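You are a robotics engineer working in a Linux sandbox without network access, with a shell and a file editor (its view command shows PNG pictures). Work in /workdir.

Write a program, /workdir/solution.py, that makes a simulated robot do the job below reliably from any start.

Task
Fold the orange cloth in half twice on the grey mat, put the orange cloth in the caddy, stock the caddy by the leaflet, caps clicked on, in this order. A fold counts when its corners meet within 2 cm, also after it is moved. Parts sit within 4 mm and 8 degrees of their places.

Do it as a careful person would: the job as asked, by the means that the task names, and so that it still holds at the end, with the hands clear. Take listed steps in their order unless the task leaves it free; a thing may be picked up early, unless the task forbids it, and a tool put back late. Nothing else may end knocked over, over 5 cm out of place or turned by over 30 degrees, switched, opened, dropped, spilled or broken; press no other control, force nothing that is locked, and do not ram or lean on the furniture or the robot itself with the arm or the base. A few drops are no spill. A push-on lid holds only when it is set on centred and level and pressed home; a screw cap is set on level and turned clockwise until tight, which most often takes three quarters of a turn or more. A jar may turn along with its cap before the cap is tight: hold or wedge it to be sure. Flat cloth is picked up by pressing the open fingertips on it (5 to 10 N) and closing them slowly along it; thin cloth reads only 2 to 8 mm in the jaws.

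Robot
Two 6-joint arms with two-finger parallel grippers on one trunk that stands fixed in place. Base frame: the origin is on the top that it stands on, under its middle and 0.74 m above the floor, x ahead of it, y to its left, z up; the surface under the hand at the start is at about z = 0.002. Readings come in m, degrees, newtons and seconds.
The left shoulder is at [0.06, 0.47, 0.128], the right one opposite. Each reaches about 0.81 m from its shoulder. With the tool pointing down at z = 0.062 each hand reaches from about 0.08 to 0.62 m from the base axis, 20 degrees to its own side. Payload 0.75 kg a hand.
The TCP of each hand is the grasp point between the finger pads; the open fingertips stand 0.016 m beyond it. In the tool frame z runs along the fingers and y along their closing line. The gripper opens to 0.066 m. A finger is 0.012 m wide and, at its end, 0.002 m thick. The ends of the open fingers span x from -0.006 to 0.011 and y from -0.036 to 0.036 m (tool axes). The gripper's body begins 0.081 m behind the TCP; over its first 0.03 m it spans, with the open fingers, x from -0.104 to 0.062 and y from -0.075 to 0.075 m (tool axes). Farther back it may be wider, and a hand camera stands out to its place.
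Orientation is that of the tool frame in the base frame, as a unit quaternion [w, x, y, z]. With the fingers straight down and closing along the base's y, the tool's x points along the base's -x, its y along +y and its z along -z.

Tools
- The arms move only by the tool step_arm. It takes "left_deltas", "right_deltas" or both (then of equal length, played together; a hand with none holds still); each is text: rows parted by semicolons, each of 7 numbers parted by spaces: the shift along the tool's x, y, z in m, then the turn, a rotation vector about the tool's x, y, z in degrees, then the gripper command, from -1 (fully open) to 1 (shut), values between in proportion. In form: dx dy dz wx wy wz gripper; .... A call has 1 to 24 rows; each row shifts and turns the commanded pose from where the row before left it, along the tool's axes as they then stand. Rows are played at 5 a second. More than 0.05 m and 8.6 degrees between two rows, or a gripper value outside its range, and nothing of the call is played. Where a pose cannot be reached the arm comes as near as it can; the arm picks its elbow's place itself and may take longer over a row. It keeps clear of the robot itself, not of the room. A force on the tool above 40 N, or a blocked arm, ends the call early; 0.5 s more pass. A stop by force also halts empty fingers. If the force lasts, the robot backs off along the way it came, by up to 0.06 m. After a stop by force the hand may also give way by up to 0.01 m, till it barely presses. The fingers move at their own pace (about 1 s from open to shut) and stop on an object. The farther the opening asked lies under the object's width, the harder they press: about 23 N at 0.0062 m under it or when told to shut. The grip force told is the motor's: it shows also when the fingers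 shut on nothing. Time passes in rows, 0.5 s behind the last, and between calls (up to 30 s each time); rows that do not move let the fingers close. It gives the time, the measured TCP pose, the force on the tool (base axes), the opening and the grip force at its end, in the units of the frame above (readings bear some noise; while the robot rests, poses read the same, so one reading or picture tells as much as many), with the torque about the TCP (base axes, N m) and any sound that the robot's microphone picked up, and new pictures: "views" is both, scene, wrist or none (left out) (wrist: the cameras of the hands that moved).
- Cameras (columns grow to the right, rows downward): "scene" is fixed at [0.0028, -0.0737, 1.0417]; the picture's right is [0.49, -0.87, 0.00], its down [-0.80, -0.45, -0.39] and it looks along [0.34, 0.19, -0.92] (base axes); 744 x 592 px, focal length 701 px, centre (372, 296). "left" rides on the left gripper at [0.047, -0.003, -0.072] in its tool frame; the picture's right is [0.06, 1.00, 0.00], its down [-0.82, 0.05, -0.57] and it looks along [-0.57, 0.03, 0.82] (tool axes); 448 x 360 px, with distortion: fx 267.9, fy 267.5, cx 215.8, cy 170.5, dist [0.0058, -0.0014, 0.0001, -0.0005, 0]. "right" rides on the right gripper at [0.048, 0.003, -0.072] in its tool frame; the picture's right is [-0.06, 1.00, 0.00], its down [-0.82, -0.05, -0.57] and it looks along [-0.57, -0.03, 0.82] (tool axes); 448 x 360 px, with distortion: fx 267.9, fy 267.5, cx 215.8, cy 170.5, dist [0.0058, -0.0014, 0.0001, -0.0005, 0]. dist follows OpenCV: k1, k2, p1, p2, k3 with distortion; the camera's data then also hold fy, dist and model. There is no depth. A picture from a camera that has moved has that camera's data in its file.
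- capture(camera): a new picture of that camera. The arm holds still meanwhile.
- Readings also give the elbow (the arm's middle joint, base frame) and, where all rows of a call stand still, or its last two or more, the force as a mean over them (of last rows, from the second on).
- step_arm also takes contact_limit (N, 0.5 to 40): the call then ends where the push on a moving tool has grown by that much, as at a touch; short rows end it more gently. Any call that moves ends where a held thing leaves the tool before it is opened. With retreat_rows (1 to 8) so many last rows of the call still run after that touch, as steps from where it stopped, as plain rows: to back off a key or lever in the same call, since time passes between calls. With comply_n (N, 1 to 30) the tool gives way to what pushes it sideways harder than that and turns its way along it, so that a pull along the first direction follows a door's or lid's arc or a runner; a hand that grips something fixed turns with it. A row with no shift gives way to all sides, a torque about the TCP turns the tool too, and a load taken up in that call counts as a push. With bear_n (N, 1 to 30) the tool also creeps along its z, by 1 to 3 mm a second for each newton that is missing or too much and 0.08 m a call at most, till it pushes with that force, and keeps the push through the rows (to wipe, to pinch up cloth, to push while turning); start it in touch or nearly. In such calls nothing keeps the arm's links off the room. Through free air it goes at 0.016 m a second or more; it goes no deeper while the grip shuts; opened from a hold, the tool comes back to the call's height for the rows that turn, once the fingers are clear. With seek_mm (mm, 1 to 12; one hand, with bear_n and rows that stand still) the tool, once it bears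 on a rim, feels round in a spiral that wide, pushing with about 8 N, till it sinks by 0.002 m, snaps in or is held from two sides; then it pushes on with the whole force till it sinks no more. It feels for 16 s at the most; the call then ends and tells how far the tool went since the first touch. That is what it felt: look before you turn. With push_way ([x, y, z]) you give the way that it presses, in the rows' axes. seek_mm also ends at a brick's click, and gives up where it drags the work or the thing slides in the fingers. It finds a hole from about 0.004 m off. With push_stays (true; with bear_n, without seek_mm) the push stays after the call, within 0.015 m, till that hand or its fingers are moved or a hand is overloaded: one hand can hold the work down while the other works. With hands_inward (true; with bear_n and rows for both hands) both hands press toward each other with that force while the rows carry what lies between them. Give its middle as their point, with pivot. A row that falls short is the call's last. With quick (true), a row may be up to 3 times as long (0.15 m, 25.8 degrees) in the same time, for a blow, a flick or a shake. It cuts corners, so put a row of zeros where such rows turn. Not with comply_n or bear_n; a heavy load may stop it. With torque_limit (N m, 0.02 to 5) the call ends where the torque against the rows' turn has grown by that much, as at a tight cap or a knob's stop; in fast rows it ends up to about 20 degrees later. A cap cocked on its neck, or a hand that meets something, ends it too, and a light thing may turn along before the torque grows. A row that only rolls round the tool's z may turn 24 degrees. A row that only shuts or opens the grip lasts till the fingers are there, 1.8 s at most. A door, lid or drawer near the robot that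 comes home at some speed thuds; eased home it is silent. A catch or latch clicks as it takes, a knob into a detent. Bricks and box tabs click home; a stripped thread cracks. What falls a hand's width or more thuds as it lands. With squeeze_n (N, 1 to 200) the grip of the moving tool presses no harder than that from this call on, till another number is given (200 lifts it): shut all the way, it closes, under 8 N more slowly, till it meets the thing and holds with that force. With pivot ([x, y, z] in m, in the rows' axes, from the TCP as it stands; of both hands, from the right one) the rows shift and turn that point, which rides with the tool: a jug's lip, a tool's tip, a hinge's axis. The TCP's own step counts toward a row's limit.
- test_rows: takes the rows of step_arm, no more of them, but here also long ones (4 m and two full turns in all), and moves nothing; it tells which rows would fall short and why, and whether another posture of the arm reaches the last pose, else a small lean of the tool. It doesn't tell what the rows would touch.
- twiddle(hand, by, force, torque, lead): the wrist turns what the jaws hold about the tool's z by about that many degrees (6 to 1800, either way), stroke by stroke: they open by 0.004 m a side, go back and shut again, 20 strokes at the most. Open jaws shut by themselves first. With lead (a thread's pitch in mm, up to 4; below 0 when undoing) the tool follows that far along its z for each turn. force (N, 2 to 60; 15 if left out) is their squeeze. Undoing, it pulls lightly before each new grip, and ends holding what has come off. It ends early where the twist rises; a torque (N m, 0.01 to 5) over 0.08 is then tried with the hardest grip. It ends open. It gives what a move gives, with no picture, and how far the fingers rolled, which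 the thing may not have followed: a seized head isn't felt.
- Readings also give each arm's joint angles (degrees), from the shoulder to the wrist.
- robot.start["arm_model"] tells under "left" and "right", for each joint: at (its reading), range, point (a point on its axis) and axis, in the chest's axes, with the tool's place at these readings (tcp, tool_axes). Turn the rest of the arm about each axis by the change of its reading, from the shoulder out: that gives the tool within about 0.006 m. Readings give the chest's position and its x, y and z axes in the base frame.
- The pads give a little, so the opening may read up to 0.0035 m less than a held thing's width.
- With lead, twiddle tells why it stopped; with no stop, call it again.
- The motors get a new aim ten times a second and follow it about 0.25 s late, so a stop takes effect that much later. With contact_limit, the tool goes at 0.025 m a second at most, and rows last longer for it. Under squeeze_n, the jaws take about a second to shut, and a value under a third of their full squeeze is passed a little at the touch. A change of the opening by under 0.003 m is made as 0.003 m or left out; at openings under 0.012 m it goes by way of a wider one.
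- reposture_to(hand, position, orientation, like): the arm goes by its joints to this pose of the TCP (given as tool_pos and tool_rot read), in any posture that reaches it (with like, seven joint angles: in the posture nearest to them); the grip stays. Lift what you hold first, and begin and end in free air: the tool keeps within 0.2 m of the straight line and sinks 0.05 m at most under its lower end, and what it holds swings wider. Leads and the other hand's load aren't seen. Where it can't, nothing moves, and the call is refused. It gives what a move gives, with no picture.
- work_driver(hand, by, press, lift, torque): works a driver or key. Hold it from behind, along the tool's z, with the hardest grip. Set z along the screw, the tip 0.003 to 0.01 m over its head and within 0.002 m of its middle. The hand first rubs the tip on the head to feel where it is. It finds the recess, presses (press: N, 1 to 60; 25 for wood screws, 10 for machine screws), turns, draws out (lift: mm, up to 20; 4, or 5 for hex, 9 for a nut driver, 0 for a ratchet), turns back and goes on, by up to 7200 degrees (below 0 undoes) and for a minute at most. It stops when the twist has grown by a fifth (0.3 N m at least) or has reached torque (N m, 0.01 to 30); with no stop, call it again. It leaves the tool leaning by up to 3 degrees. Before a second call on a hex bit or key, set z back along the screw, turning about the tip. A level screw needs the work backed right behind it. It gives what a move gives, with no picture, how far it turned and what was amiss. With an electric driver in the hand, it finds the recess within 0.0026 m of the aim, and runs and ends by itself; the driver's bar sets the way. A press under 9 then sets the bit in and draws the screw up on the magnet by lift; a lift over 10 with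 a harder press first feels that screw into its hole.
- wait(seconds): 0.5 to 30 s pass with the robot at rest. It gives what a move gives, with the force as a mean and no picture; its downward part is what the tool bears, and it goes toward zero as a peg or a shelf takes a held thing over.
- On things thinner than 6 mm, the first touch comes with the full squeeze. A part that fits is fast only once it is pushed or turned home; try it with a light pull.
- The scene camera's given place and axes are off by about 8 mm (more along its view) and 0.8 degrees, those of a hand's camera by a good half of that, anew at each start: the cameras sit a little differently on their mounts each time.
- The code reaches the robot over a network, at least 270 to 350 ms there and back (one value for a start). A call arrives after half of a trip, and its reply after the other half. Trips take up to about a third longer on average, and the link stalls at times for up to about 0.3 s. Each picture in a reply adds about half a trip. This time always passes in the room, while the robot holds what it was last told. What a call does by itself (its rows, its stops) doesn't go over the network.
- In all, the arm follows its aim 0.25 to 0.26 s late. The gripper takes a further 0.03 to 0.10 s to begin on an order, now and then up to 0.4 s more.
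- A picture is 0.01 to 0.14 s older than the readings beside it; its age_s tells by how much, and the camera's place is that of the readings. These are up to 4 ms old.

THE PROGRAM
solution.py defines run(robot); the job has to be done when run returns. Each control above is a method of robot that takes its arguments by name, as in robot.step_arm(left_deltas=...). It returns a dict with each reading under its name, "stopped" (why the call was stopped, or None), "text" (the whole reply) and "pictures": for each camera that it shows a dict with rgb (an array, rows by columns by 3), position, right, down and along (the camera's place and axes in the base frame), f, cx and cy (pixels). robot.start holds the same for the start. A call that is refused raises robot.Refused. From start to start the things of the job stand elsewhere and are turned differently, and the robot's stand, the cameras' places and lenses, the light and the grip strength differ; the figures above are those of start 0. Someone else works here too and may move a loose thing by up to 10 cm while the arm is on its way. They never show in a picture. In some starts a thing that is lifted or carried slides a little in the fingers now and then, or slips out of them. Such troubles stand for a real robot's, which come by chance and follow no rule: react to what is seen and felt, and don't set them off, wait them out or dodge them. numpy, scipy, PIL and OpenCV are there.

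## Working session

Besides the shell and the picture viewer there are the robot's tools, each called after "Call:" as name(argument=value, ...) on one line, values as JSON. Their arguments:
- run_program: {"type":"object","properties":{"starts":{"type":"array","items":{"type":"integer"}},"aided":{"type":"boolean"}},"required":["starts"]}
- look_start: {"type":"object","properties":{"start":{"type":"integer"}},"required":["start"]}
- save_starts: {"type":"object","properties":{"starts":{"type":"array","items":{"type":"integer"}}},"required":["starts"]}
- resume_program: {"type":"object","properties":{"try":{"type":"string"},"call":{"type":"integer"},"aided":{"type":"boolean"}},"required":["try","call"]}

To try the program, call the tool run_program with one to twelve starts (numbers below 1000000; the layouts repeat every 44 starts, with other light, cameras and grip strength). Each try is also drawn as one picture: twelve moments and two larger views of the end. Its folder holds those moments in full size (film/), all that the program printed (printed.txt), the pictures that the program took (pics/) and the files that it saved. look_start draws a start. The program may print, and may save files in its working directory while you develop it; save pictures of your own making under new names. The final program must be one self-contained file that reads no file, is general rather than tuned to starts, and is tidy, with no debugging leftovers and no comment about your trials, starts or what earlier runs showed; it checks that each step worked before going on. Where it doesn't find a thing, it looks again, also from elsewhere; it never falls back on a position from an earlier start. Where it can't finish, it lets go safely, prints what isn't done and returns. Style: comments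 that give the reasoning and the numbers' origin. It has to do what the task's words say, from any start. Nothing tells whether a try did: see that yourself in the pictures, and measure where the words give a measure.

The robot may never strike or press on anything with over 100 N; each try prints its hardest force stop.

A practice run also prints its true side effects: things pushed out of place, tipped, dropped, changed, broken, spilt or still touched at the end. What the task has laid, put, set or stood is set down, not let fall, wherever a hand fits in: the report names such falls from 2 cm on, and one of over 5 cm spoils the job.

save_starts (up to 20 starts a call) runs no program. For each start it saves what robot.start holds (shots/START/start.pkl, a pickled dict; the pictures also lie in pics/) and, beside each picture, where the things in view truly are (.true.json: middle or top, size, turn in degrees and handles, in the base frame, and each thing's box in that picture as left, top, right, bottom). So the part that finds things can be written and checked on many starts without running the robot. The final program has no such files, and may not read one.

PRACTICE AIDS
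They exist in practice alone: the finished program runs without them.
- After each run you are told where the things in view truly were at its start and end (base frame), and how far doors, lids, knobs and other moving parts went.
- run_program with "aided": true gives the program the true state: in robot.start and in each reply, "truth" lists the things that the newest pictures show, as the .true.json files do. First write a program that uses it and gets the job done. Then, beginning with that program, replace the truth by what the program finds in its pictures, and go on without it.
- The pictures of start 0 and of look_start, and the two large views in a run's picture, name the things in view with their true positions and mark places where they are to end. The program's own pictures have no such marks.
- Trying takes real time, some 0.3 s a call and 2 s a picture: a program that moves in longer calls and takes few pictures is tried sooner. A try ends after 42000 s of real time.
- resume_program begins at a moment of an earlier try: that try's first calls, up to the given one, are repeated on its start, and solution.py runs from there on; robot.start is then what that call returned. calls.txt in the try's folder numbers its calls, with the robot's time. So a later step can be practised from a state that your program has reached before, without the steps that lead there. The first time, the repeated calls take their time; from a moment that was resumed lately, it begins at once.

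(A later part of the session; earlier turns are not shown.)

```bash
cd /workdir; cat src/c_arm.py src/d_room.py
```

```text
# ---------------------------------------------------------------------------------------------
# Moving the arms
# ---------------------------------------------------------------------------------------------

ROWS_PER_CALL = 24
ROW_TURN = 6.0      # of the 8.6 degrees that a row may turn; the rest is room for the trailing
TRAVEL = 0.03       # m a row (0.15 m/s) in free air
GIVE = 0.2          # degrees that a joint's reading lags for each N m, measured against the table
SAFE_Z = 0.19       # the fingertips then clear the tallest part, 0.118, with a cap in them


def trailing(side, joints, way):
    """How far each joint's command lies ahead of its reading; way (-1 to 1) is how it last turned.

    Measured in free air: the friction has a fixed part and one that grows with the load, and the
    shoulder also droops under the load.
    """
    load = gravity_torque(side, joints)
    friction = np.array([0.12, 0.15, 0.1, 0.12, 0.12, 0.12]) + np.array([0, 0.1, 0.07, 0, 0, 0]) * np.abs(load)
    return way * friction - np.array([0, 0.17, 0, 0, 0, 0]) * load


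class Arms:
    """Both arms, addressed in true poses.

    Rows are steps from the last command, which is never told. It is taken to lie ahead of the
    joint readings by the trailing, so each move also makes up for what the one before fell short.
    """

    def __init__(self, robot, world):
        self.robot, self.world, self.reply = robot, world, robot.start
        self.way = {side: np.zeros(6) for side in SHOULDER}
        self.snaps = 0      # heard so far
        self.lead = {}      # of a command that was left beyond something firm
        self.jaws = {side: self.opening(side) for side in SHOULDER}

    def joints(self, side):
        return inverse(side, *read_pose(self.reply, side))

    def pose(self, side):
        return self.world.tool_pose(side, self.joints(side))

    def tip(self, side):
        p, R = self.pose(side)
        return p + R @ TIP

    def opening(self, side):
        return self.reply[side + "_opening"]

    def straight(self):
        """The arms whose elbow is about straight, which reads 11 degrees, or bent backward."""
        return [side for side in SHOULDER if self.reply[side + "_joint angles"][3] < 15]

    def told(self, side):
        """The joint readings that the last command would give in free air."""
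        return self.joints(side) + self.lead.get(side, 0)

    def play(self, tracks, look=False, tied=False, **options):
        """Run equally long tracks of (joint readings, opening), one per hand, as rows.

        Says whether they ran to their end. What hands fall short that are tied to something is
        not made up for: that would wind the soft arms up, and they would spring when let go.
        """
        steps = [self.steps(side, track) for side, track in tracks.items()]
        rows = []
        for together in zip(*steps):    # a step that is too long for one row is split
            parts = 1 + int(max(max(norm(shift) / 0.049, norm(turn) / 8.5) for shift, turn, _ in together))
            rows += [[" ".join(f"{v:.6f}" for v in (*shift @ rot(turn * k / parts) / parts, *turn / parts, grip))
                      for shift, turn, grip in together] for k in range(parts)]
        for first in range(0, len(rows), ROWS_PER_CALL):
            lines = zip(*rows[first:first + ROWS_PER_CALL])
            last = first + ROWS_PER_CALL >= len(rows)
            self.reply = self.robot.step_arm(**{side + "_deltas": "; ".join(own) for side, own in zip(tracks, lines)},
                                             views="wrist" if look and last else "none", **options)
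            self.snaps += "snap" in self.reply["text"]
            dbg_move(self, {s: t[first:first + ROWS_PER_CALL] or t for s, t in tracks.items()}, options)  #DBG
            if self.reply["stopped"] or "out of reach" in self.reply["text"]:
                return False
        if tied:
            self.lead.update({side: track[-1][0] - self.joints(side) for side, track in tracks.items()})
        return True

    def steps(self, side, track):
        """(shift, turn, gripper command) from each command of the track to the next."""
        before, steps = self.told(side), []
        self.lead.pop(side, None)
        p0, R0 = forward(side, before + trailing(side, before, self.way[side]))[:2]
        for joints, self.jaws[side] in track:
            # A joint that is asked for a tenth of a degree or more counts as turning that way.
            self.way[side] = np.clip(self.way[side] + 20 * (joints - before), -1, 1)
            p, R = forward(side, joints + trailing(side, joints, self.way[side]))[:2]
            steps.append((R0.T @ (p - p0), rotvec(R0.T @ R), np.clip(1 - 2 * self.jaws[side] / FULL_OPENING, -1, 1)))
            before, p0, R0 = joints, p, R
        return steps

    def track(self, routes, step):
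        """Tracks along routes of poses; the hands pass their n-th poses at the same time."""
        tracks = {side: [] for side in routes}
        here = {side: self.world.tool_pose(side, self.told(side)) for side in routes}
        *_, last = legs = list(zip(*routes.values()))
        for leg in legs:
            count = 0 if leg is not last else 1
            for side, end in zip(routes, leg):
                swing, roll = swing_and_roll(side, here[side], end)
                count = max(count, norm(end[0] - here[side][0]) / step, np.hypot(norm(swing), roll) / ROW_TURN)
            count = int(np.ceil(count - 1e-3))
            for side, end in zip(routes, leg):
                poses = between(side, here[side], end, np.linspace(0, 1, count + 1)[1:])
                tracks[side] += [(self.world.joints_for(side, pose), self.jaws[side]) for pose in poses]
                here[side] = end
        return tracks

    def move_all(self, routes, step=TRAVEL, rest=0, look=False, **options):
        tracks = self.track(routes, step)
        # A picture is up to 0.14 s older than its readings, so the hand rests a row before it.
        rest = max(rest, int(look))
        return self.play({side: t + t[-1:] * rest for side, t in tracks.items()}, look, **options)

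    def move(self, side, *route, **options):
        return self.move_all({side: route}, **options)

    def set_jaws(self, openings, rows=1, look=False, **options):
        tracks = {side: [(self.joints(side), o)
                         for o in np.linspace(self.jaws[side], opening, rows + 1)[1:]]
                  for side, opening in openings.items()}
        return self.play(tracks, look, **options)

    def settle(self, poses, within=0.001, tries=3):
        """Move again till the fingertips lie this close to where the poses put them."""
        for _ in range(tries):
            off = {side: [pose] for side, pose in poses.items()
                   if norm(self.tip(side) - pose[0] - pose[1] @ TIP) > within}
            if off:
                self.move_all(off, rest=1)

    def push(self, side, pose, force=0.0, rows=4):
        """Go to a pose that may be blocked, and press down on it with this force.

        Each joint is led by its own share of the load. A command that merely lies lower would
        tilt the soft arm and drag the work sideways.
        """
        start, end = self.told(side), self.world.joints_for(side, pose)
        end = end - GIVE * force * jacobian(side, end)[2]
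        track = [(joints, self.jaws[side]) for joints in np.linspace(start, end, rows + 1)[1:]]
        self.play({side: track + track[-1:]}, tied=True)

    def reposture(self, side, pose):
        joints = self.world.joints_for(side, pose)
        p, R = forward(side, joints)[:2]
        self.reply = self.robot.reposture_to(hand=side, position=p.tolist(), like=np.insert(joints, 2, 0).tolist(),
                                             orientation=np.roll(Rotation.from_matrix(R).as_quat(), 1).tolist())
        dbg("## BEND", side, self.reply[side + "_joint angles"][3])  #DBG

    def view(self, side):
        """The hand's picture at the end of the last move, or a new one."""
        if side not in self.reply.get("pictures", {}):
            self.reply = {**self.reply, "pictures": self.robot.capture(camera=side)["pictures"]}
        return View(self.reply, side, self.world)

    def look(self, poses):
        self.move_all({side: [pose] for side, pose in poses.items()}, look=True)
        return [self.view(side) for side in poses]


# ---------------------------------------------------------------------------------------------
# The first look round
# ---------------------------------------------------------------------------------------------

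def survey_pose(x, y, yaw):
    return np.array([x, y, 0.27]), tool_rot(yaw, -12)


# Places over the table from which the cameras cover all that the hands can reach. The fingers hide
# the lower corners of a picture, so the views overlap and turn.
SURVEY = [{"left": survey_pose(*left), "right": survey_pose(*right)} for left, right in (
    ((0.33, 0.42, 0), (0.27, -0.16, 10)), ((0.30, 0.24, 0), (0.25, -0.30, 40)),
    ((0.33, 0.20, -50), (0.36, -0.34, 90)), ((0.27, 0.32, -110), (0.20, -0.22, -10)),
    ((0.30, 0.42, -150), (0.40, -0.26, 130)), ((0.42, 0.36, -120), (0.30, -0.22, 60)))]
ELSEWHERE = [survey_pose(*place) for place in (
    (0.26, 0.50, 20), (0.40, 0.46, -60), (0.38, 0.24, 60), (0.28, 0.16, 40), (0.22, 0.14, -60),
    (0.26, 0.10, -140), (0.16, 0.24, -150), (0.24, 0.30, 170))]
PARKED = {"left": (np.array([0.30, 0.36, 0.27]), tool_rot(-20)),
          "right": (np.array([0.28, -0.44, 0.27]), tool_rot(20))}


def check_poses(side, target, turns, leans, height):
    """Reachable poses that look at the target from several sides."""
    outward = heading(target - SHOULDER[side])
    poses = [looking_at(target, outward + turn, lean, height) for turn, lean in zip(turns, leans)]
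    return [pose for pose in poses if reachable(side, *pose) and pose[0][0] < 0.45]


def survey(arms):
    """Find the mat and the caddy, and calibrate both arms on them. Gives the views."""
    world = arms.world
    arms.jaws.update(dict.fromkeys(SHOULDER, FULL_OPENING))
    travel(arms, SURVEY[0])
    if arms.straight():
        raise Trouble("an elbow is stuck")
    views = [view for poses in SURVEY for view in arms.look(poses)]
    for side in SHOULDER:
        own = [view for view in views if view.side == side]
        world.mounts[side] = (np.mean([v.given_mount[0] for v in own], 0),
                              Rotation.from_matrix([v.given_mount[1] for v in own]).mean().as_matrix())
        world.learn_cast(own)
    world.adjust(views, ("fingers",), WIDE)

    for thing, find, sides in (("mat", find_mat, ("right", "left")), ("caddy", find_caddy, ("left",))):
        if not find(world, [view for view in views if view.side in sides]):
            views += [view for pose in ELSEWHERE for view in arms.look({"left": pose, "right": PARKED["right"]})]
            if not find(world, [view for view in views if view.side in sides]):
                raise Trouble(f"the {thing} was not found")
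    world.adjust(views, ("mat", "caddy"), WIDE, keep=False)

    # Lower and leaning postures, like those of the work, pin the joints' zeros down.
    middle = world.pose("mat")[0]
    for offset, turns, leans in (((0.12, 0.1), (-25, 25), (25, 10)), ((-0.1, 0.1), (-70, 0, 70), (0, 20, 0)),
                                 ((0.1, -0.1), (-40, 40), (-15, 15))):
        for pose in check_poses("right", middle + [*offset, 0], turns, leans, 0.16):
            views += arms.look({"right": pose})
    arms.move("right", PARKED["right"])
    for target, turns, leans in ((world.point("caddy", SOCKETS.mean(0)), (-100, -35, 35, 100), (0, -15, 0, 0)),
                                 (middle + [-0.05, 0.13, 0], (-20, 15), (15, 30)),
                                 (middle + [0.08, 0.08, 0], (0,), (35,))):
        for pose in check_poses("left", target, turns, leans, 0.18):
            views += arms.look({"left": pose})
    arms.move("left", PARKED["left"])
    world.adjust(views, ("mat", "caddy"), WIDE)
    return views
# ---------------------------------------------------------------------------------------------
# Keeping clear of things
# ---------------------------------------------------------------------------------------------


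def box_points(low, high, spacing=0.014):
    ticks = [np.linspace(a, b, 2 + int((b - a) / spacing)) for a, b in zip(low, high)]
    grid = np.stack(np.meshgrid(*ticks), -1).reshape(-1, 3)
    return grid[((grid == low) | (grid == high)).any(1)]


def box_distance(points, low, high):
    beyond = np.maximum(low - points, points - high)
    return norm(np.maximum(beyond, 0)) + np.minimum(beyond.max(-1), 0)


def post_distance(points, foot, radius, height):
    """Distance from an upright cylinder."""
    out, up = norm(points[..., :2] - foot[:2]) - radius, points[..., 2] - foot[2] - height
    return np.hypot(np.maximum(out, 0), np.maximum(up, 0)) + np.minimum(np.maximum(out, up), 0)


# Pictures show the gripper's body as a cross within its stated box: the fingers' rail, a housing
# on a stalk, the camera opposite it, and the wrist behind them (tool frame).
HAND_BOXES = np.array([[[-0.035, -0.075, -0.125], [0.035, 0.075, -0.081]],
                       [[-0.106, -0.027, -0.145], [-0.035, 0.027, -0.081]],
                       [[0.035, -0.013, -0.1], [0.064, 0.013, -0.065]],
                       [[-0.038, -0.038, -0.24], [0.038, 0.038, -0.125]]])
BODY_POINTS = np.vstack([box_points(*box) for box in HAND_BOXES])
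FOREARM_RADIUS = 0.045
BASE_POSTS = ((0.115, 0.065), (0.05, 0.19))      # (radius, height) round an arm's base that test_rows keeps the hand out of
BENCH_END = 0.72    # to the left of the mat's middle, in pictures


def finger_points(opening):
    """Points round both fingers, which widen from their ends as finger_lines() tells."""
    back = np.linspace(0, 0.09, 16)[:, None, None]
    across, out = np.linspace(0, 1, 5)[:, None], np.linspace(0, 1, 3)
    x = (0.0074 + 0.18 * back) * across + np.maximum(-0.0028 - 0.363 * back, -0.033) * (1 - across)
    y = opening / 2 + np.minimum(0.002 + 0.511 * back, 0.042) * out
    finger = np.stack(np.broadcast_arrays(x, y, TIP[2] - back), -1).reshape(-1, 3)
    return np.vstack([finger, finger * [1, -1, 1]])


def forearm_points(side, pose):
    elbow, wrist = forward(side, inverse(side, *pose))[2][2:4]
    return np.linspace(elbow, wrist, 9)


def hands_gap(poses):
    """The room between the two hands and their forearms."""
    gaps = []
    for side, other in itertools.permutations(poses):
        (p, R), (q, S) = poses[side], poses[other]
        for points, radius in ((p + BODY_POINTS[::2] @ R.T, 0), (forearm_points(side, (p, R)), FOREARM_RADIUS)):
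            gaps += [box_distance((points - q) @ S, *box).min() - radius for box in HAND_BOXES]
    left, right = (forearm_points(side, poses[side]) for side in SHOULDER)
    return min(*gaps, norm(left[:, None] - right).min() - 2 * FOREARM_RADIUS)


class Room:
    """What stands on the table."""

    def __init__(self, world):
        self.world = world
        self.feet, self.stocked = {}, {}    # of the parts: on the table, and in the caddy's frame
        self.misses = []                    # (part, place) of grasps that came to nothing

    def parts(self):
        return {**self.feet, **{name: self.world.point("caddy", own) for name, own in self.stocked.items()}}

    def trust(self, name, place):
        """What a likeness here is worth: shade can pass for a dark cap, so each miss halves it."""
        return 0.5 ** sum(other == name and norm((place - at)[:2]) < 0.015 for other, at in self.misses)

    def on_table(self, p):
        """Whether a part can stand here: on the bench, beside the caddy, short of the leaflet, within reach."""
        mat = self.world.pose("mat")[0]
        return (box_distance(self.world.own("caddy", p), BLOCK[0], TRAY[1]) > 0.003
                and -0.08 < p[0] < mat[0] + 0.21 and p[1] < mat[1] + BENCH_END
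                and 0.09 < norm((p - SHOULDER["left"])[:2]) < 0.68 and norm(p[:2]) > 0.055)

    def distance(self, points, skip=()):
        # The leaflet leans back by 36 degrees from about the mat's far edge, on the caddy's side.
        mat = self.world.pose("mat")[0]
        leaflet = np.maximum((mat[0] + 0.168 - points[:, 0]) * 0.81 + points[:, 2] * 0.59,
                             mat[1] + 0.21 - points[:, 1])
        # Past the bench's end lies another workplace, with things up to 0.15 high.
        neighbour = np.maximum(mat[1] + BENCH_END + 0.04 - points[:, 1], points[:, 2] - 0.155)
        found = [leaflet, neighbour, mat[0] + 0.36 - points[:, 0], post_distance(points, np.zeros(3), 0.045, 1)]
        found += [post_distance(points, at_height(shoulder, 0), *post) for shoulder in SHOULDER.values() for post in BASE_POSTS]
        own = self.world.own("caddy", points)
        inside_tray = (TRAY_HALF - np.abs(own - TRAY_MIDDLE)[:, :2]).min(1)
        found += [box_distance(own, *BLOCK), np.maximum(box_distance(own, *TRAY), inside_tray)]
        for name, foot in self.parts().items():
            if name not in skip:
                found += [post_distance(points, foot, *post) for post in PARTS[name].posts]
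        return np.min(found, 0)

    def clearance(self, pose, opening, skip=()):
        """The least room round the hand. The table counts only for what is not a finger."""
        p, R = pose
        body, fingers = p + BODY_POINTS @ R.T, p + finger_points(opening) @ R.T
        return min(body[:, 2].min(), self.distance(np.vstack([body, fingers]), skip).min())


def tip_pose(tip, angles):
    """The TCP pose that has the fingertips' end at this place; angles as tool_rot() takes them."""
    R = tool_rot(*angles)
    return tip - R @ TIP, R


def strain(side, pose):
    """A cost, in the measure of degrees of tilt, that grows as the elbow straightens."""
    return 3 * max(0, 62 - inverse(side, *pose)[2]) if reachable(side, *pose) else np.inf


def wrist_roll(side, place):
    return inverse(side, *tip_pose(*place))[5]


def stances(room, side, choices, opening, rises=(0,), skip=(), most=30):
    """The usable ones among (cost, fingertip place, angles), best first, also when so much higher."""
    rated = [(cost + np.hypot(*angles[1:]) + max(strain(side, tip_pose(tip + UP * h, angles)) for h in rises),
              tip, angles) for cost, tip, angles in choices]
    usable = []
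    for cost, tip, angles in sorted(rated, key=lambda choice: choice[0]):
        if cost == np.inf or len(usable) == most:
            break
        clear = min(room.clearance(tip_pose(tip + UP * h, angles), opening, skip) for h in rises)
        if clear > 0.008:
            usable.append((cost + 3000 * max(0, 0.022 - clear), tip, angles))
    return sorted(usable, key=lambda choice: choice[0])


def good_stances(room, choices, opening, rises=(0,)):
    """For one hand or two that leave each other room: {side: (fingertip place, angles)}, best first.

    There is one for each way round that the wrists can be rolled.
    """
    each = [[(cost, place, wrist_roll(side, place) > 0)
             for cost, *place in stances(room, side, options, opening, rises, most=60)]
            for side, options in choices.items()]
    given = set()
    for together in sorted(itertools.product(*each), key=lambda pair: sum(choice[0] for choice in pair)):
        _, places, rolls = zip(*together)
        poses = {side: tip_pose(*place) for side, place in zip(choices, places)}
        if rolls not in given and (len(poses) == 1 or hands_gap(poses) > 0.02):
            given.add(rolls)
            yield dict(zip(choices, places))


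def best_stance(room, choices, opening, rises=(0,)):
    return next(good_stances(room, choices, opening, rises), None)


def drawn_in(side, pose, elbow):
    """The pose, or one nearer to the shoulder that leaves the elbow bent to this angle."""
    p, R = pose
    while inverse(side, p, R)[2] < elbow:
        p = p + 0.003 * unit(at_height(SHOULDER[side] - p, 0))
    return p, R


def aloft(side, pose):
    """The pose lifted to the safe height. That must neither overstretch the arm nor roll the wrist past its end."""
    p, R = drawn_in(side, (at_height(pose[0], max(pose[0][2], SAFE_Z)), pose[1]), 42)
    before, after = inverse(side, *pose)[5], inverse(side, p, R)[5]
    roll = before + wrap(after - before)
    return p, R @ rot_z(np.clip(roll, -168, 168) - roll)


def travel(arms, goals, look=False):
    """Up to the safe height, across and down. A hand that would be in the way is parked first."""
    def routes(ends):
        return {side: [aloft(side, arms.pose(side)), aloft(side, end), end] for side, end in ends.items()}

    def roomy(ends):
        ways = {side: [arms.pose(side)] * 9 for side in SHOULDER}
        ways.update({side: between(side, *route[:2], np.linspace(0.2, 1, 8)) + route[2:]
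                     for side, route in routes(ends).items()})
        return all(hands_gap(dict(zip(ways, poses))) > 0.015 for poses in zip(*ways.values()))

    # A straight elbow may bend backward till the arm is blocked. From there it can go by its joints
    # to a pose that is too near to be reached that way.
    for _ in range(3):
        for side in arms.straight():
            arms.reposture(side, drawn_in(side, aloft(side, arms.pose(side)), 90))
        if not roomy(goals):
            arms.move_all(routes(PARKED))
        arrived = arms.move_all(routes(goals), look=look)
        if not arms.straight():
            break
    return arrived
```

```bash
cd /workdir; cat src/e_find.py; cat dev/hook.py
```

```text
# ---------------------------------------------------------------------------------------------
# Finding the parts
# ---------------------------------------------------------------------------------------------


class Part:
    """A turned part. Its frame has the origin in the middle of its foot and z along its axis.

    profile: (height, radius) in mm, measured in side views, as far up as it has its own colour.
    grip: the height of the fingertips (mm) that hold it, and the squeeze (N).
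    posts: (radius, height) in mm of the cylinders that enclose it.
    colour: the mask of its pixels in a view. contrast: an image that falls at its outline.
    marks: rings of a telling colour as (height, radius, degrees that they face up, colour).
    tuft: the colour of what sticks out of its top and frays the outline there, if anything does.
    """

    def __init__(self, profile, posts, grip, colour, contrast, marks, tuft=None):
        self.profile, self.posts = np.array(profile) * 1e-3, np.array(posts) * 1e-3
        self.colour, self.contrast, self.marks, self.tuft = colour, contrast, marks, tuft
        self.radius, self.height = self.posts.max(0)
        self.grip, self.squeeze = grip[0] * 1e-3, grip[1]
        self.middle, self.is_cap = self.profile[:, 0].max() / 2, len(profile) == 2
        self.points = np.array([toward(a) * r + UP * z for z, r in self.profile for a in range(0, 360, 12)])
        self.ring = np.arange(len(self.points)) // 30
        self.rings = len(profile) - bool(tuft)

    def outline(self, view, pose):
        """Points along the outline as the view has it, with their tangents and outward ways."""
        points = pose[0] + self.points @ pose[1].T
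        pixels = view.pixels(points)
        hull = cv2.convexHull(pixels.astype(np.float32), returnPoints=False).ravel()
        at, along = [np.zeros((0, 3))], [np.zeros((0, 3))]
        for a, b in zip(hull, np.roll(hull, -1)):
            lower, upper = sorted(self.ring[[a, b]])
            if upper - lower <= 1 and upper < self.rings:    # other sides of the hull bridge a hollow
                count = int(min(norm(pixels[b] - pixels[a]) / 4, 40)) + 1
                at.append(points[a] + np.outer((np.arange(count) + 0.5) / count, points[b] - points[a]))
                along.append(np.tile(unit(points[b] - points[a]), (count, 1)))
        at, along = np.vstack(at), np.vstack(along)
        return at, along, at - points.mean(0)

    def cover(self, view, pose):
        """The pixels that the part may take up."""
        mask = np.zeros(view.shape, np.uint8)
        for radius, height in self.posts:
            rims = np.array([toward(a) * radius + UP * z for z in (0, height) for a in range(0, 360, 30)])
            rims = pose[0] + rims @ pose[1].T
            if view.depth(rims).min() > 0.02:
                cv2.fillConvexPoly(mask, cv2.convexHull(np.round(view.pixels(rims)).astype(np.int32)), 1)
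        return mask > 0

    def fit(self, views, pose, spread, free, contrast=None, spans=(16, 12, 8, 5, 3, 3)):
        """Fit the pose to the outline. spread: how far it may be off along and about its own axes."""
        start, images = pose, [(contrast or self.contrast)(view) for view in views]
        axes = np.kron(np.eye(2), pose[1])
        for span in spans:
            H = axes / np.square(spread) @ axes.T
            g = H @ difference(pose, start)
            for view, image, unhidden in zip(views, images, free):
                at, along, outward = self.outline(view, pose)
                i, found, normal = view.find_edges(at, along, outward, image, span, 0.15, unhidden)
                slopes = view.slopes(at[i], normal)
                J = np.hstack([slopes * 1e-3, np.radians(np.cross(at[i] - pose[0], slopes))])
                miss = ((view.pixels(at[i]) - found) * normal).sum(1)
                weights = 1 / (max(1.0, span / 3) ** 2 + miss ** 2)
                H += J.T @ (J * weights[:, None])
                g += J.T @ (weights * miss)
            pose = moved(pose, -np.linalg.solve(H, g))
        return pose

    def likeness(self, views, pose, free, benefit=0.0):
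        """Two shares: how well the part's colour fills its outline and ends there, and its marks show.

        benefit is the share given to a mark that no view shows.
        """
        hits, seen = np.zeros((2, 1 + len(self.marks)))
        round_it = np.array([toward(a) for a in range(0, 360, 20)]) @ pose[1].T
        for view, unhidden in zip(views, free):
            at, _, outward = self.outline(view, pose)
            inside, edge, mask = view.pixels(at - outward * 0.3), view.pixels(at), self.colour(view)
            outside = edge + unit(edge - inside) * np.maximum(4, norm(edge - inside) * 0.8)[:, None]
            shown = sample(unhidden, inside, 0, False) & sample(unhidden, outside, 0, False)
            hits[0] += np.sum(shown * (1.0 * sample(mask, inside, 0) - sample(mask, outside, 0))) / max(len(at), 1)
            seen[0] += shown.sum() / max(len(at), 1)
            for k, (z, radius, rise, colour) in enumerate(self.marks, 1):
                points = pose[0] + (pose[1][:, 2] * z + round_it * radius) * 1e-3
                facing = unit(round_it + pose[1][:, 2] * np.tan(np.radians(rise)))
                # What is seen at a grazing angle blurs with its neighbours, and counts for less.
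                shown = np.clip(3 * (unit(view.at - points) * facing).sum(1) - 0.6, 0, 1)
                shown *= sample(unhidden, view.pixels(points), 0, False)
                hits[k] += np.mean(shown * sample(colour(view), view.pixels(points), 0))
                seen[k] += shown.mean()
        return max(hits[0] / (seen[0] + 0.05), 0), ((hits + 0.05 * benefit) / (seen + 0.05))[1:].min()

    def sharpness(self, views, pose, free):
        """The share of the outline that lies on an edge, to about a pixel."""
        met, shown = 0, 5
        for view, unhidden in zip(views, free):
            at, along, outward = self.outline(view, pose)
            i, found, normal = view.find_edges(at, along, outward, self.contrast(view), 3, 0.1, unhidden)
            met += np.exp(-((view.pixels(at[i]) - found) * normal).sum(1) ** 2 / 1.5).sum()
            shown += sample(unhidden, view.pixels(at), 0, False).sum()
        return met / shown

    def tufted(self, views, pose):
        """The share of the views that show the tuft at the top."""
        top = (pose[0] + pose[1][:, 2] * self.height)[None]
        return np.mean([sample(grow(self.tuft(view), 2), view.pixels(top), 0) for view in views])

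    def on_head(self, views, foot):
        """Whether it stands upside down. A cap's hollow is then darker than its rim by 0.35 or more
        in the logarithm, where a closed top or a side is even to 0.25."""
        def ring(view, radius):
            points = [foot + UP * self.height + toward(a) * radius for a in range(0, 360, 15)]
            return sample(view.light, view.pixels(np.array(points)))

        return self.is_cap and np.median([np.maximum(ring(view, self.radius - 0.001), ring(view, self.radius - 0.0017))
                                          - ring(view, 0.55 * self.radius) for view in views]) > 0.3


def is_red(view):
    return (view.red > 0.8) & (view.red > -1.5 * view.blue)


def is_yellow(view):
    return (view.blue < -0.85) & (view.red > 0.05) & (view.red < 0.15 - 0.28 * view.blue)


def is_green(view):
    return (view.red < -0.05) & (view.blue < -0.2 + 0.15 * view.red) & ~view.teal()


def is_lime(view):
    return (view.red < 0.02) & (view.blue < -0.7) & (view.blue < 2 * view.red)


def is_blue(view):
    return (view.blue > 0.05) & (view.red < -0.2)


def is_bluish(view):
    return (view.blue - view.red > 0.1) & (view.blue > -0.15)


def is_white(view):
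    return (view.blue - view.red > -0.56) & (np.abs(view.red) < 0.2) & (view.light > view.table_light - 0.7)


def is_dark(view):
    return (view.light < view.table_light - 0.7) & (np.abs(view.red - 0.2) < 0.4) & (view.blue > -0.5)


def is_black(view):
    return (view.light < view.table_light - 0.6) & (view.blue > -0.36) & (np.abs(view.red - 0.1) < 0.3)


# In the order of the search: the plainer parts are looked for where the striking ones are not.
PARTS = {
    "blower": Part([(0, 20.5), (26, 21), (40, 23.2), (50, 23.3), (60, 20.8), (70, 16.5), (81, 6)],
                   [(23.5, 74), (10, 118)], (31, 10), is_red, lambda v: -v.tealness, [(55, 22, 15, is_red)]),
    "tube": Part([(0, 12.5), (67, 12.5), (77, 9.5)], [(12.5, 79)], (39, 200),
                 is_yellow, lambda v: v.tealness + v.warmth, [(55, 11, 30, is_yellow)], tuft=is_white),
    "pot": Part([(0, 17), (36, 17), (44, 14.5)], [(17, 44)], (24, 200),
                is_green, lambda v: v.tealness, [(44, 7, 89, is_lime)]),
    "blue cap": Part([(0, 12), (29, 11.7)], [(12, 29)], (7, 200), is_blue, lambda v: -v.warmth, [(29, 6, 89, is_blue)]),
    "bottle": Part([(0, 15.8), (66, 15.8), (74, 11.5), (85, 9)], [(16, 74), (10, 96)], (40, 200),
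                   lambda v: is_white(v) | is_bluish(v), lambda v: -v.warmth,
                   [(51, 15.8, 0, is_blue), (72, 12.5, 30, is_white)]),
    "lid": Part([(0, 18), (15, 17.7)], [(18, 15)], (3.5, 200), is_green, lambda v: v.tealness, [(15, 11, 89, is_green)]),
    "black cap": Part([(0, 13), (17, 12.7)], [(13, 17)], (4, 200), is_dark, lambda v: -v.light, [(17, 7, 89, is_black)])}
STANDING = np.r_[15, 15, 0.3, 0.01, 0.01, 0.01]
LYING = np.r_[2, 15, 15, 15, 2, 0.01]
LIKE_ENOUGH = 0.25


def upright(foot):
    return np.asarray(foot, float), np.eye(3)


def lying(part, middle, way):
    """The pose of a part on its side, with its top toward this heading and its x axis down."""
    R = rot_z(way) @ rot_y(90)
    return at_height(middle, part.radius) - R[:, 2] * part.middle, R


def covers(view, room, but=()):
    masks = [PARTS[name].cover(view, upright(foot)) for name, foot in room.parts().items() if name not in but]
    return np.any([np.zeros(view.shape, bool), *masks], 0)


def unhidden(view, room, name):
    """The pixels where no finger and no other known part can hide this one or pass for it."""
    return view.free & ~covers(view, room, (name,))


def patches(room, part, views, free, colour, height, behind=0.0):
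    """The places on the table under patches of a colour at this height that are of the part's size."""
    places = []
    for view, shown in zip(views, free):
        for blob in blobs(grow(grow(colour(view) & shown, 2), -3), 15)[:10]:
            middle = view.on_plane(np.argwhere(blob).mean(0)[::-1], height)
            area = blob.sum() * (view.depth(middle) / view.focal[0]) ** 2
            if 0.2 * part.radius ** 2 < area < 3 * part.radius * (part.height + 2 * part.radius):
                places.append(at_height(middle, 0) + unit(at_height(middle - view.at, 0)) * behind)
    return [place for place in places if room.on_table(place)]


def thinned(places, apart):
    kept = []
    for place in places:
        if all(norm(place - earlier) > apart for earlier in kept):
            kept.append(place)
    return kept


def showing(views, free, point):
    """The views that show this point, and their free pixels."""
    near = [k for k, view in enumerate(views) if view.sees(point[None])[0]]
    return [views[k] for k in near], [free[k] for k in near]


def find_part(room, name, views):
    """The foot of a part that stands on the table, or None."""
    part = PARTS[name]
    free = [unhidden(view, room, name) for view in views]
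    height, radius, rise, telling = part.marks[0]
    behind = 0.7e-3 * radius * (rise == 0)      # of an upright wall only the half toward the camera shows
    best = 0, None
    for foot in thinned(patches(room, part, views, free, telling, height * 1e-3, behind), 0.006):
        near, shown = showing(views, free, foot + UP * part.middle)
        pose = part.fit(near, upright(foot), STANDING, shown)
        likeness = np.prod(part.likeness(near, pose, shown))
        if likeness > LIKE_ENOUGH and likeness * room.trust(name, pose[0]) > best[0]:
            best = likeness * room.trust(name, pose[0]), at_height(pose[0], 0)
        dbg_like(name, foot, pose[0], likeness, len(near))  #DBG
    return best[1]


def find_fallen(room, name, views, near, places=None):
    """(score, pose) of a part that may stand, lie or stand on its head, at the likeliest of these places.

    The right pose scores 0.2 to 0.8. A dropped part stays within about 0.2 m of where it fell.
    """
    part = PARTS[name]
    free = [unhidden(view, room, name) for view in views]
    if places is None:
        places = thinned([place for colour in (part.marks[0][3], part.colour)
                          for place in patches(room, part, views, free, colour, part.radius)], 0.012)
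    rated = [(0, None)]
    for place in places:
        own, shown = showing(views, free, at_height(place, part.radius))
        if not own:
            continue
        prior = room.trust(name, place) * np.exp(-(norm(place - near) / 0.35) ** 2)

        def score(pose):
            fill, marks = part.likeness(own, pose, shown, 0.6)
            # A cap is all of one colour, so its mark tells nothing about the way it lies.
            marks = 1 if part.is_cap else marks * min(0.6 + part.tufted(own, pose), 1) if part.tuft else marks
            return fill * marks * part.sharpness(own, pose, shown) * prior

        foot, axes = pose = part.fit(own, upright(at_height(place, 0)), STANDING, shown)
        if part.on_head(own, foot):     # the hollow's edges draw the fit off the outline
            rated.append((1.8 * score(pose), (foot + UP * part.height, axes @ rot_y(180))))
            continue
        rated.append((1.2 * score(pose), pose))     # a squat part's outline is much the same either way
        poses = [part.fit(own, lying(part, place, way), LYING, shown) for way in range(0, 360, 30)]
        rated += [(score(pose), pose) for pose in poses]
    return max(rated, key=lambda choice: choice[0])
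# ---- dev only ----
import pickle, os, sys, time, traceback
np.set_printoptions(precision=4, suppress=True, linewidth=220)
LOG = []; TAG = ['']; OFF = [0]
def dbg(*a):
    with open('dbg.txt', 'a') as f: print(*a, file=f)
def dbg_tag(t): TAG[0] = t; dbg('##', t)
def dbg_img(name, im):
    os.makedirs('dbg', exist_ok=True); cv2.imwrite('dbg/%03d_%s.jpg' % (len(LOG) - 1, name), im)
def dbg_move(arms, tracks, options):
    r = arms.reply; LOG[-1][1]['_state'] = arms.world.state.copy()
    extra = [l for l in r['text'].split('\n') if not l.startswith(('left_', 'right_', 'chest', 'left joints', 'right joints', 'time_s', 'truth', 'stops so far'))]
    g=hands_gap({s:arms.pose(s) for s in SHOULDER})
    if g<.012:dbg('## GAP %.0f'%(g*1e3))
    for s in tracks:
        dbg('%3d %4.0f' % (len(LOG) - 1, r['time_s']), s[0], 'n%d' % len(tracks[s]), np.round(arms.tip(s), 4), 'e', np.round(difference(arms.pose(s), arms.world.tool_pose(s, tracks[s][-1][0])), 1), 'F', r[s + '_contact_force'], 'op', r[s + '_opening'], r[s + '_grasp_force'], options or '', str(extra)[:300] if extra else '')
def dbg_truth(name):
    for _, r in LOG[::-1]:
        for t in r.get('truth', []):
            if t['name'] == name: return t
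class Rec:
    def __init__(s, robot):
        s.r = robot; s.start = robot.start; s.Refused = robot.Refused; LOG.append(('start', dict(robot.start)))
    def __getattr__(s, name):
        def f(**k):
            r = getattr(s.r, name)(**k); d = dict(r); d['_call'] = (name, k); LOG.append((TAG[0], d)); return r
        return f
def dbg_key(r): return tuple(np.round(np.r_[r['time_s'], r['left_tool_pos'], r['right_tool_pos']], 4).tolist())
def dbg_save(name, arms, **extra):
    """state for resuming at the present call"""
    a = {k: v for k, v in vars(arms).items() if k not in ('robot', 'world', 'reply')}
    pickle.dump((dbg_key(arms.reply), dict(vars(arms.world)), a, extra), open('state_%s_%d.pkl' % (name, OFF[0] + len(LOG) - 1), 'wb'))
    dbg('saved', name, OFF[0] + len(LOG) - 1, arms.reply['time_s'])
def dbg_resume(robot):
    """arms, extra for a resumed try, or None"""
    import glob
    if robot.start['time_s'] == 0: return None
    key = np.array(dbg_key(robot.start)); best = None
    for f in glob.glob('/workdir/runs/*/state_*.pkl'):
        try: k, w, a, extra = pickle.load(open(f, 'rb'))
        except Exception: continue
        d = np.abs(np.array(k) - key) @ np.r_[0.001, np.ones(6)]
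        if best is None or d < best[0]: best = d, f, w, a, extra
    d, f, w, a, extra = best; dbg('resumed', f, d); OFF[0] = int(f[:-4].split('_')[-1])
    world = World(); vars(world).update(w); arms = Arms(robot, world); vars(arms).update({k: v for k, v in a.items() if k not in ('told', 'lead')})
    TOP[0] = extra.get('top')
    return arms, extra
def dbg_begin(robot):
    got = dbg_resume(robot)
    if got: return got[0]
    arms = Arms(robot, World()); survey(arms); w = arms.world
    for s in SHOULDER: dbg(s, np.round(w.arm(s), 1))
    for t, n in (('mat', 'grey mat'), ('caddy', 'teal cleaning caddy')): dbg(t, w.pose(t)[0], heading(w.pose(t)[1][:, 0]), dbg_truth(n))
    dbg_save('survey', arms); return arms
def dev_run(robot, main):
    try: main(Rec(robot))
    except Exception: dbg(traceback.format_exc()); print(traceback.format_exc().split("\n")[-2][-120:])
    finally:
        for _, r in LOG:
            if 'pictures' in r: r['pictures'] = {c: {**P, 'rgb': None, 'png': cv2.imencode('.png', P['rgb'])[1]} for c, P in r['pictures'].items()}
        pickle.dump(LOG, open('log.pkl', 'wb'))
LIKE = []
def dbg_like(*a): LIKE.append(a)
SH=dict(zip(['bottle','blower','tube','pot','blue cap','black cap','lid'],['white spray bottle','red air blower','yellow swab tube','green putty pot','blue bottle cap','black tube cap','green pot lid']))
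def dbg_name(): return os.getcwd().split('/')[-1].replace('start','')
def dbg_part(v,poses,tag):
    if not LOG:return
    im=cv2.resize(np.ascontiguousarray(v.rgb[...,::-1]),None,fx=2,fy=2,interpolation=cv2.INTER_CUBIC)
    P=[PARTS[n].outline(v,p)[0] for n,p in poses]+[v.world.point('caddy',e.at) for e in(CADDY_EDGES,RIM_EDGES)];P=np.vstack(P)
    for p in v.pixels(P)[v.depth(P)>.02]:cv2.circle(im,tuple(np.clip((p+.5)*2-.5,-1e4,1e4).round().astype(int).tolist()),2,(255,0,255),-1)
    cv2.putText(im,dbg_name()+' %d '%(len(LOG)-1)+tag,(3,40),0,1.4,(0,255,255),3);dbg_img('P_'+tag.replace(' ',''),im)
def dbg_lost(arms,name,load):
    dbg('## LOST',name,'held' if load else 'pick',arms.reply['stopped'])
    if 'truth' in LOG[0][1]:arms.robot.capture(camera='scene');dbg(dbg_truth(SH[name]))
def dbg_result(arms,room,name):
    if 'truth' not in LOG[0][1]:return
    arms.robot.capture(camera='left');t=dbg_truth(SH[name]);c=dbg_truth('teal cleaning caddy');own=(np.array(t['centre'])-c['centre'])@rot_z(c['yaw'])
    dbg('## RESULT',name,((np.r_[own[:2],t['foot_top_z'][0]]-room.stocked[name])*1e3).round(1),t['tilt'],'caddy',c['centre'][:2],c['yaw'])
def dbg_held(arms,load,own=None):
    v=arms.view('left');dbg_part(v,[(load.name,load.pose(v.tool))],'held '+load.name)
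    if 'truth' not in LOG[0][1]:return
    t=dbg_truth(SH[load.name]);c=dbg_truth('teal cleaning caddy');f=load.pose(arms.pose('left'))[0]
    tp=arms.world.point('caddy',(at_height(np.array(t['centre'])-c['centre'],0))@rot_z(c['yaw']))
    d=(at_height(tp,t['foot_top_z'][0])-f)@arms.pose('left')[1]
    dbg('true',(d*1e3).round(1),t['tilt'],'' if own is None else ('off',((tp-arms.world.point('caddy',own))@arms.pose('left')[1]*1e3)[:2].round(1).tolist()))
def dbg_at(arms,load,aim,f=''):
    dbg("at",f,((load.pose(arms.pose(HAND))[0]-aim)@arms.pose(HAND)[1]*[1e3,1e3,-1e3]).round(1),arms.reply["left_contact_force"][2],(arms.reply["stopped"] or "")[:12],arms.snaps)
HEMS=[]
def dbg_hem(e,d):HEMS.append((e,d))
VIEWS=[[]];CORN=[None]
def dbg_views(v):VIEWS[0]=v
def dbg_shift(arms):
    t=dbg_truth('grey mat');p,R=arms.world.pose('mat');A=rot_z(wrap(heading(R[:,0])-90,180))
    return lambda q:at_height(p+A@(np.array(q)-t['top']),q[2])
def dbg_corners(arms):
    t=dbg_truth('orange cloth')
    if not t:return np.zeros((0,3))
    f=dbg_shift(arms);c=CORN[0]=np.array([f(q) for q in t['own_corners']])
    dbg('cloth',(c*1e3).round().astype(int).tolist(),t['lies_open'],t['top_z'],'sides',(norm(c-np.roll(c,1,0))*1e3).round().astype(int),'diag',(norm(c[:2]-c[2:])*1e3).round().astype(int))
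    return c
def dbg_pair(d,corners,way=0):
    c=CORN[0];f=lambda p:'?' if c is None else (lambda d:str(d.argmin()) if d.min()<.012 else '%d~'%d.argmin() if d.min()<.03 else 'x')(norm(c[:,:2]-p[:2]))
    dbg('## pair','%d%s'%(d,'b' if way<0 else 'f'),'-'.join(f(v[0]) for v in corners.values()))
def dbg_plan(x):dbg('plan',[{s[0]:np.round(np.r_[st[s][0][:2]*1e3,wrap(st[s][1][0]),st[s][1][1:]]).astype(int).tolist() for s in st} if st else None for st in x])
def dbg_look(arms,sh,folds,way=None):
    tag=['heap' if len([1 for t,_ in LOG if t])==0 else 'laid','strip','packet','tray'][folds];dbg_tag(tag);c=dbg_corners(arms)
    sides,gaps=sh.shape([0,FOLD_WAY,FOLD_WAY,FOLD_WAY][folds]);m=''
    if len(c) and not folds:TOP[0]=np.argsort(c[:,0])[:2].tolist()
    if len(c) and folds:
        D=norm(c[:,None]-c);m='MIS %d'%(1e3*(np.sort(D,1)[:,1].max() if folds==1 else D.max()))
    dbg('sheet %s %.3f'%(tag,sh.area),(sides*1e3).round().astype(int).tolist(),(gaps*1e3).round().astype(int).tolist(),m,'unseen',sh.unseen,'fur',sh.furrows())
    dbg_sheet(sh,c,tag,.19 if folds<2 else .12);dbg_save(tag,arms,top=TOP[0])
def dbg_sheet(sh,c,tag,half=.19):
    cell=half/300;u=np.arange(half,-half,-cell)[:600];m=sh.middle;X,Y=np.meshgrid(m[0]+u,m[1]+u,indexing='ij');P=np.stack([X,Y,X*0+.004],-1)
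    acc=np.zeros((600,600,3));n=np.zeros((600,600,1))
    for v in VIEWS[0]:
        px=v.pixels(P).astype(np.float32);im=cv2.remap(np.ascontiguousarray(v.rgb[...,::-1]),px[...,0],px[...,1],cv2.INTER_CUBIC);s=v.sees(P)[...,None];acc+=im*s;n+=s
    im=(acc/np.maximum(n,1)).astype(np.uint8);f=lambda p:(int((m[1]+half-p[1])/cell),int((m[0]+half-p[0])/cell))
    for k,p in enumerate(c):cv2.circle(im,f(p),4,(0,255,0),2);cv2.putText(im,str(k),f(p),0,1,(255,255,255),2)
    cv2.putText(im,dbg_name()+' '+tag,(3,40),0,1.4,(0,255,255),3);dbg_img('S_'+tag,im)

FILM=[0]
def dbg_leg(arms,k):
    if not FILM[0]:return
    r=arms.robot.capture(camera='scene');P=r['pictures']['scene'];t=dbg_truth('orange cloth');c=np.array(t['own_corners']);D=norm(c[:,None]-c)
    m=np.array(t['centre'])-P['position'];u=int(P['cx']+P['f']*(m@P['right'])/(m@P['along']));v=int(P['cy']+P['f']*(m@P['down'])/(m@P['along']))
    im=np.pad(P['rgb'][...,::-1],((200,200),(200,200),(0,0)))[v+90:v+310,u+90:u+310];im=cv2.resize(np.ascontiguousarray(im),(600,600),interpolation=cv2.INTER_CUBIC)
    cv2.putText(im,'leg%d %d'%(k,D.max()*1e3),(3,40),0,1.4,(0,255,255),3);dbg_img('S_leg',im);dbg('leg',k,(c*1e3).round().astype(int).tolist(),[(arms.tip(s)*1e3).round().astype(int).tolist() for s in SHOULDER])
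def variant(V):
    """next variant of a batch of resumes"""
    try:k=int(open('/workdir/dev/count').read())
    except Exception:k=0
    open('/workdir/dev/count','w').write(str(k+1));dbg('pinch variant',V[k%len(V)]);return V[k%len(V)]

def dbg_snap(arms,name,side='right'):
    im=cv2.resize(np.ascontiguousarray(arms.view(side).rgb[0:300,70:370,::-1]),(600,600),interpolation=cv2.INTER_CUBIC);cv2.putText(im,dbg_name()+' '+name,(3,40),0,1.4,(0,255,255),3);dbg_img('T_'+name.replace(' ',''),im)
REL={};TOP=[None]
def dbg_rel(arms,tag,inward=None):
    """corners as upper 1, lower 1, lower 2, upper 2: outward, along, up"""
    if 'truth' not in LOG[0][1]:return
    arms.robot.capture(camera='scene');c=np.array(dbg_truth('orange cloth')['own_corners'])
    if inward is not None:REL['u']=-toward(inward)
    u=REL['u'];v=np.cross(UP,u)
    if tag=='start':
        a=[k for k in range(4) if c[k]@v>c.mean(0)@v];pairs=[(k,[j for j in((k+1)%4,(k-1)%4) if j not in a][0]) for k in a];pairs.sort(key=lambda p:-c[list(p),2].sum()-.3*(c[list(p)]@u).sum())
        if TOP[0] is not None:pairs.sort(key=lambda p:p[0] not in TOP[0])
        REL['k']=[pairs[0][0],pairs[1][0],pairs[1][1],pairs[0][1]]
    c=c[REL['k']]
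    if inward is not None:REL['o']=c[1:3].mean(0)
    o=REL['o'];dbg('rel',tag,(np.c_[(c-o)@u,(c-o)@v,c[:,2]]*1e3).round().astype(int).tolist())
def dbg_ends(arms,points,ways,tag):
    for p,way in zip(points,ways):
        R=tool_rot(way,0);cam=at_height(p,.13)-toward(way)*.045;pose=cam-R@[.047,0,-.072],R;arms.jaws['right']=FULL_OPENING
        if reachable('right',*pose):
            travel(arms,{'right':pose},look=True);dbg_snap(arms,tag);LOG[-1][1]['_end']=(tag,p,way)

def dbg_second(st,page):
    f=lambda R:'%d/%d'%(np.degrees(np.arcsin(R[0,2])),np.degrees(np.arcsin(R[1,2])))
    dbg('theta',st and [int(wrap(a)) for a in st['left'][1]],page and ' '.join(f(R) for _,R in page['left'])+' R '+f(page['right'][-1][1]))

MORE=[0]
def dbg_more(arms,tag,side='right'):
    if MORE[0] and tag in('astride','nipped','wall'):
        if tag in('wall','nipped'):dbg_rel(arms,tag)
        dbg_snap(arms,'m'+tag,side)
def dbg_trail(arms):
    if not MORE[0]:return
    arms.robot.capture(camera='scene');c=np.array(dbg_truth('orange cloth')['own_corners']);d=arms.tip('left')-c.mean(0);h=heading(d)
    c=c[REL['k']] if REL else c;f=(c[:2].mean(0)-c[2:].mean(0))@rot_z(h)
    dbg('pinch h%d m%d f%d,%d'%(h,1e3*norm(c[:,None]-c).max(),f[0]*1e3,f[1]*1e3))

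SOFT=[99]
```

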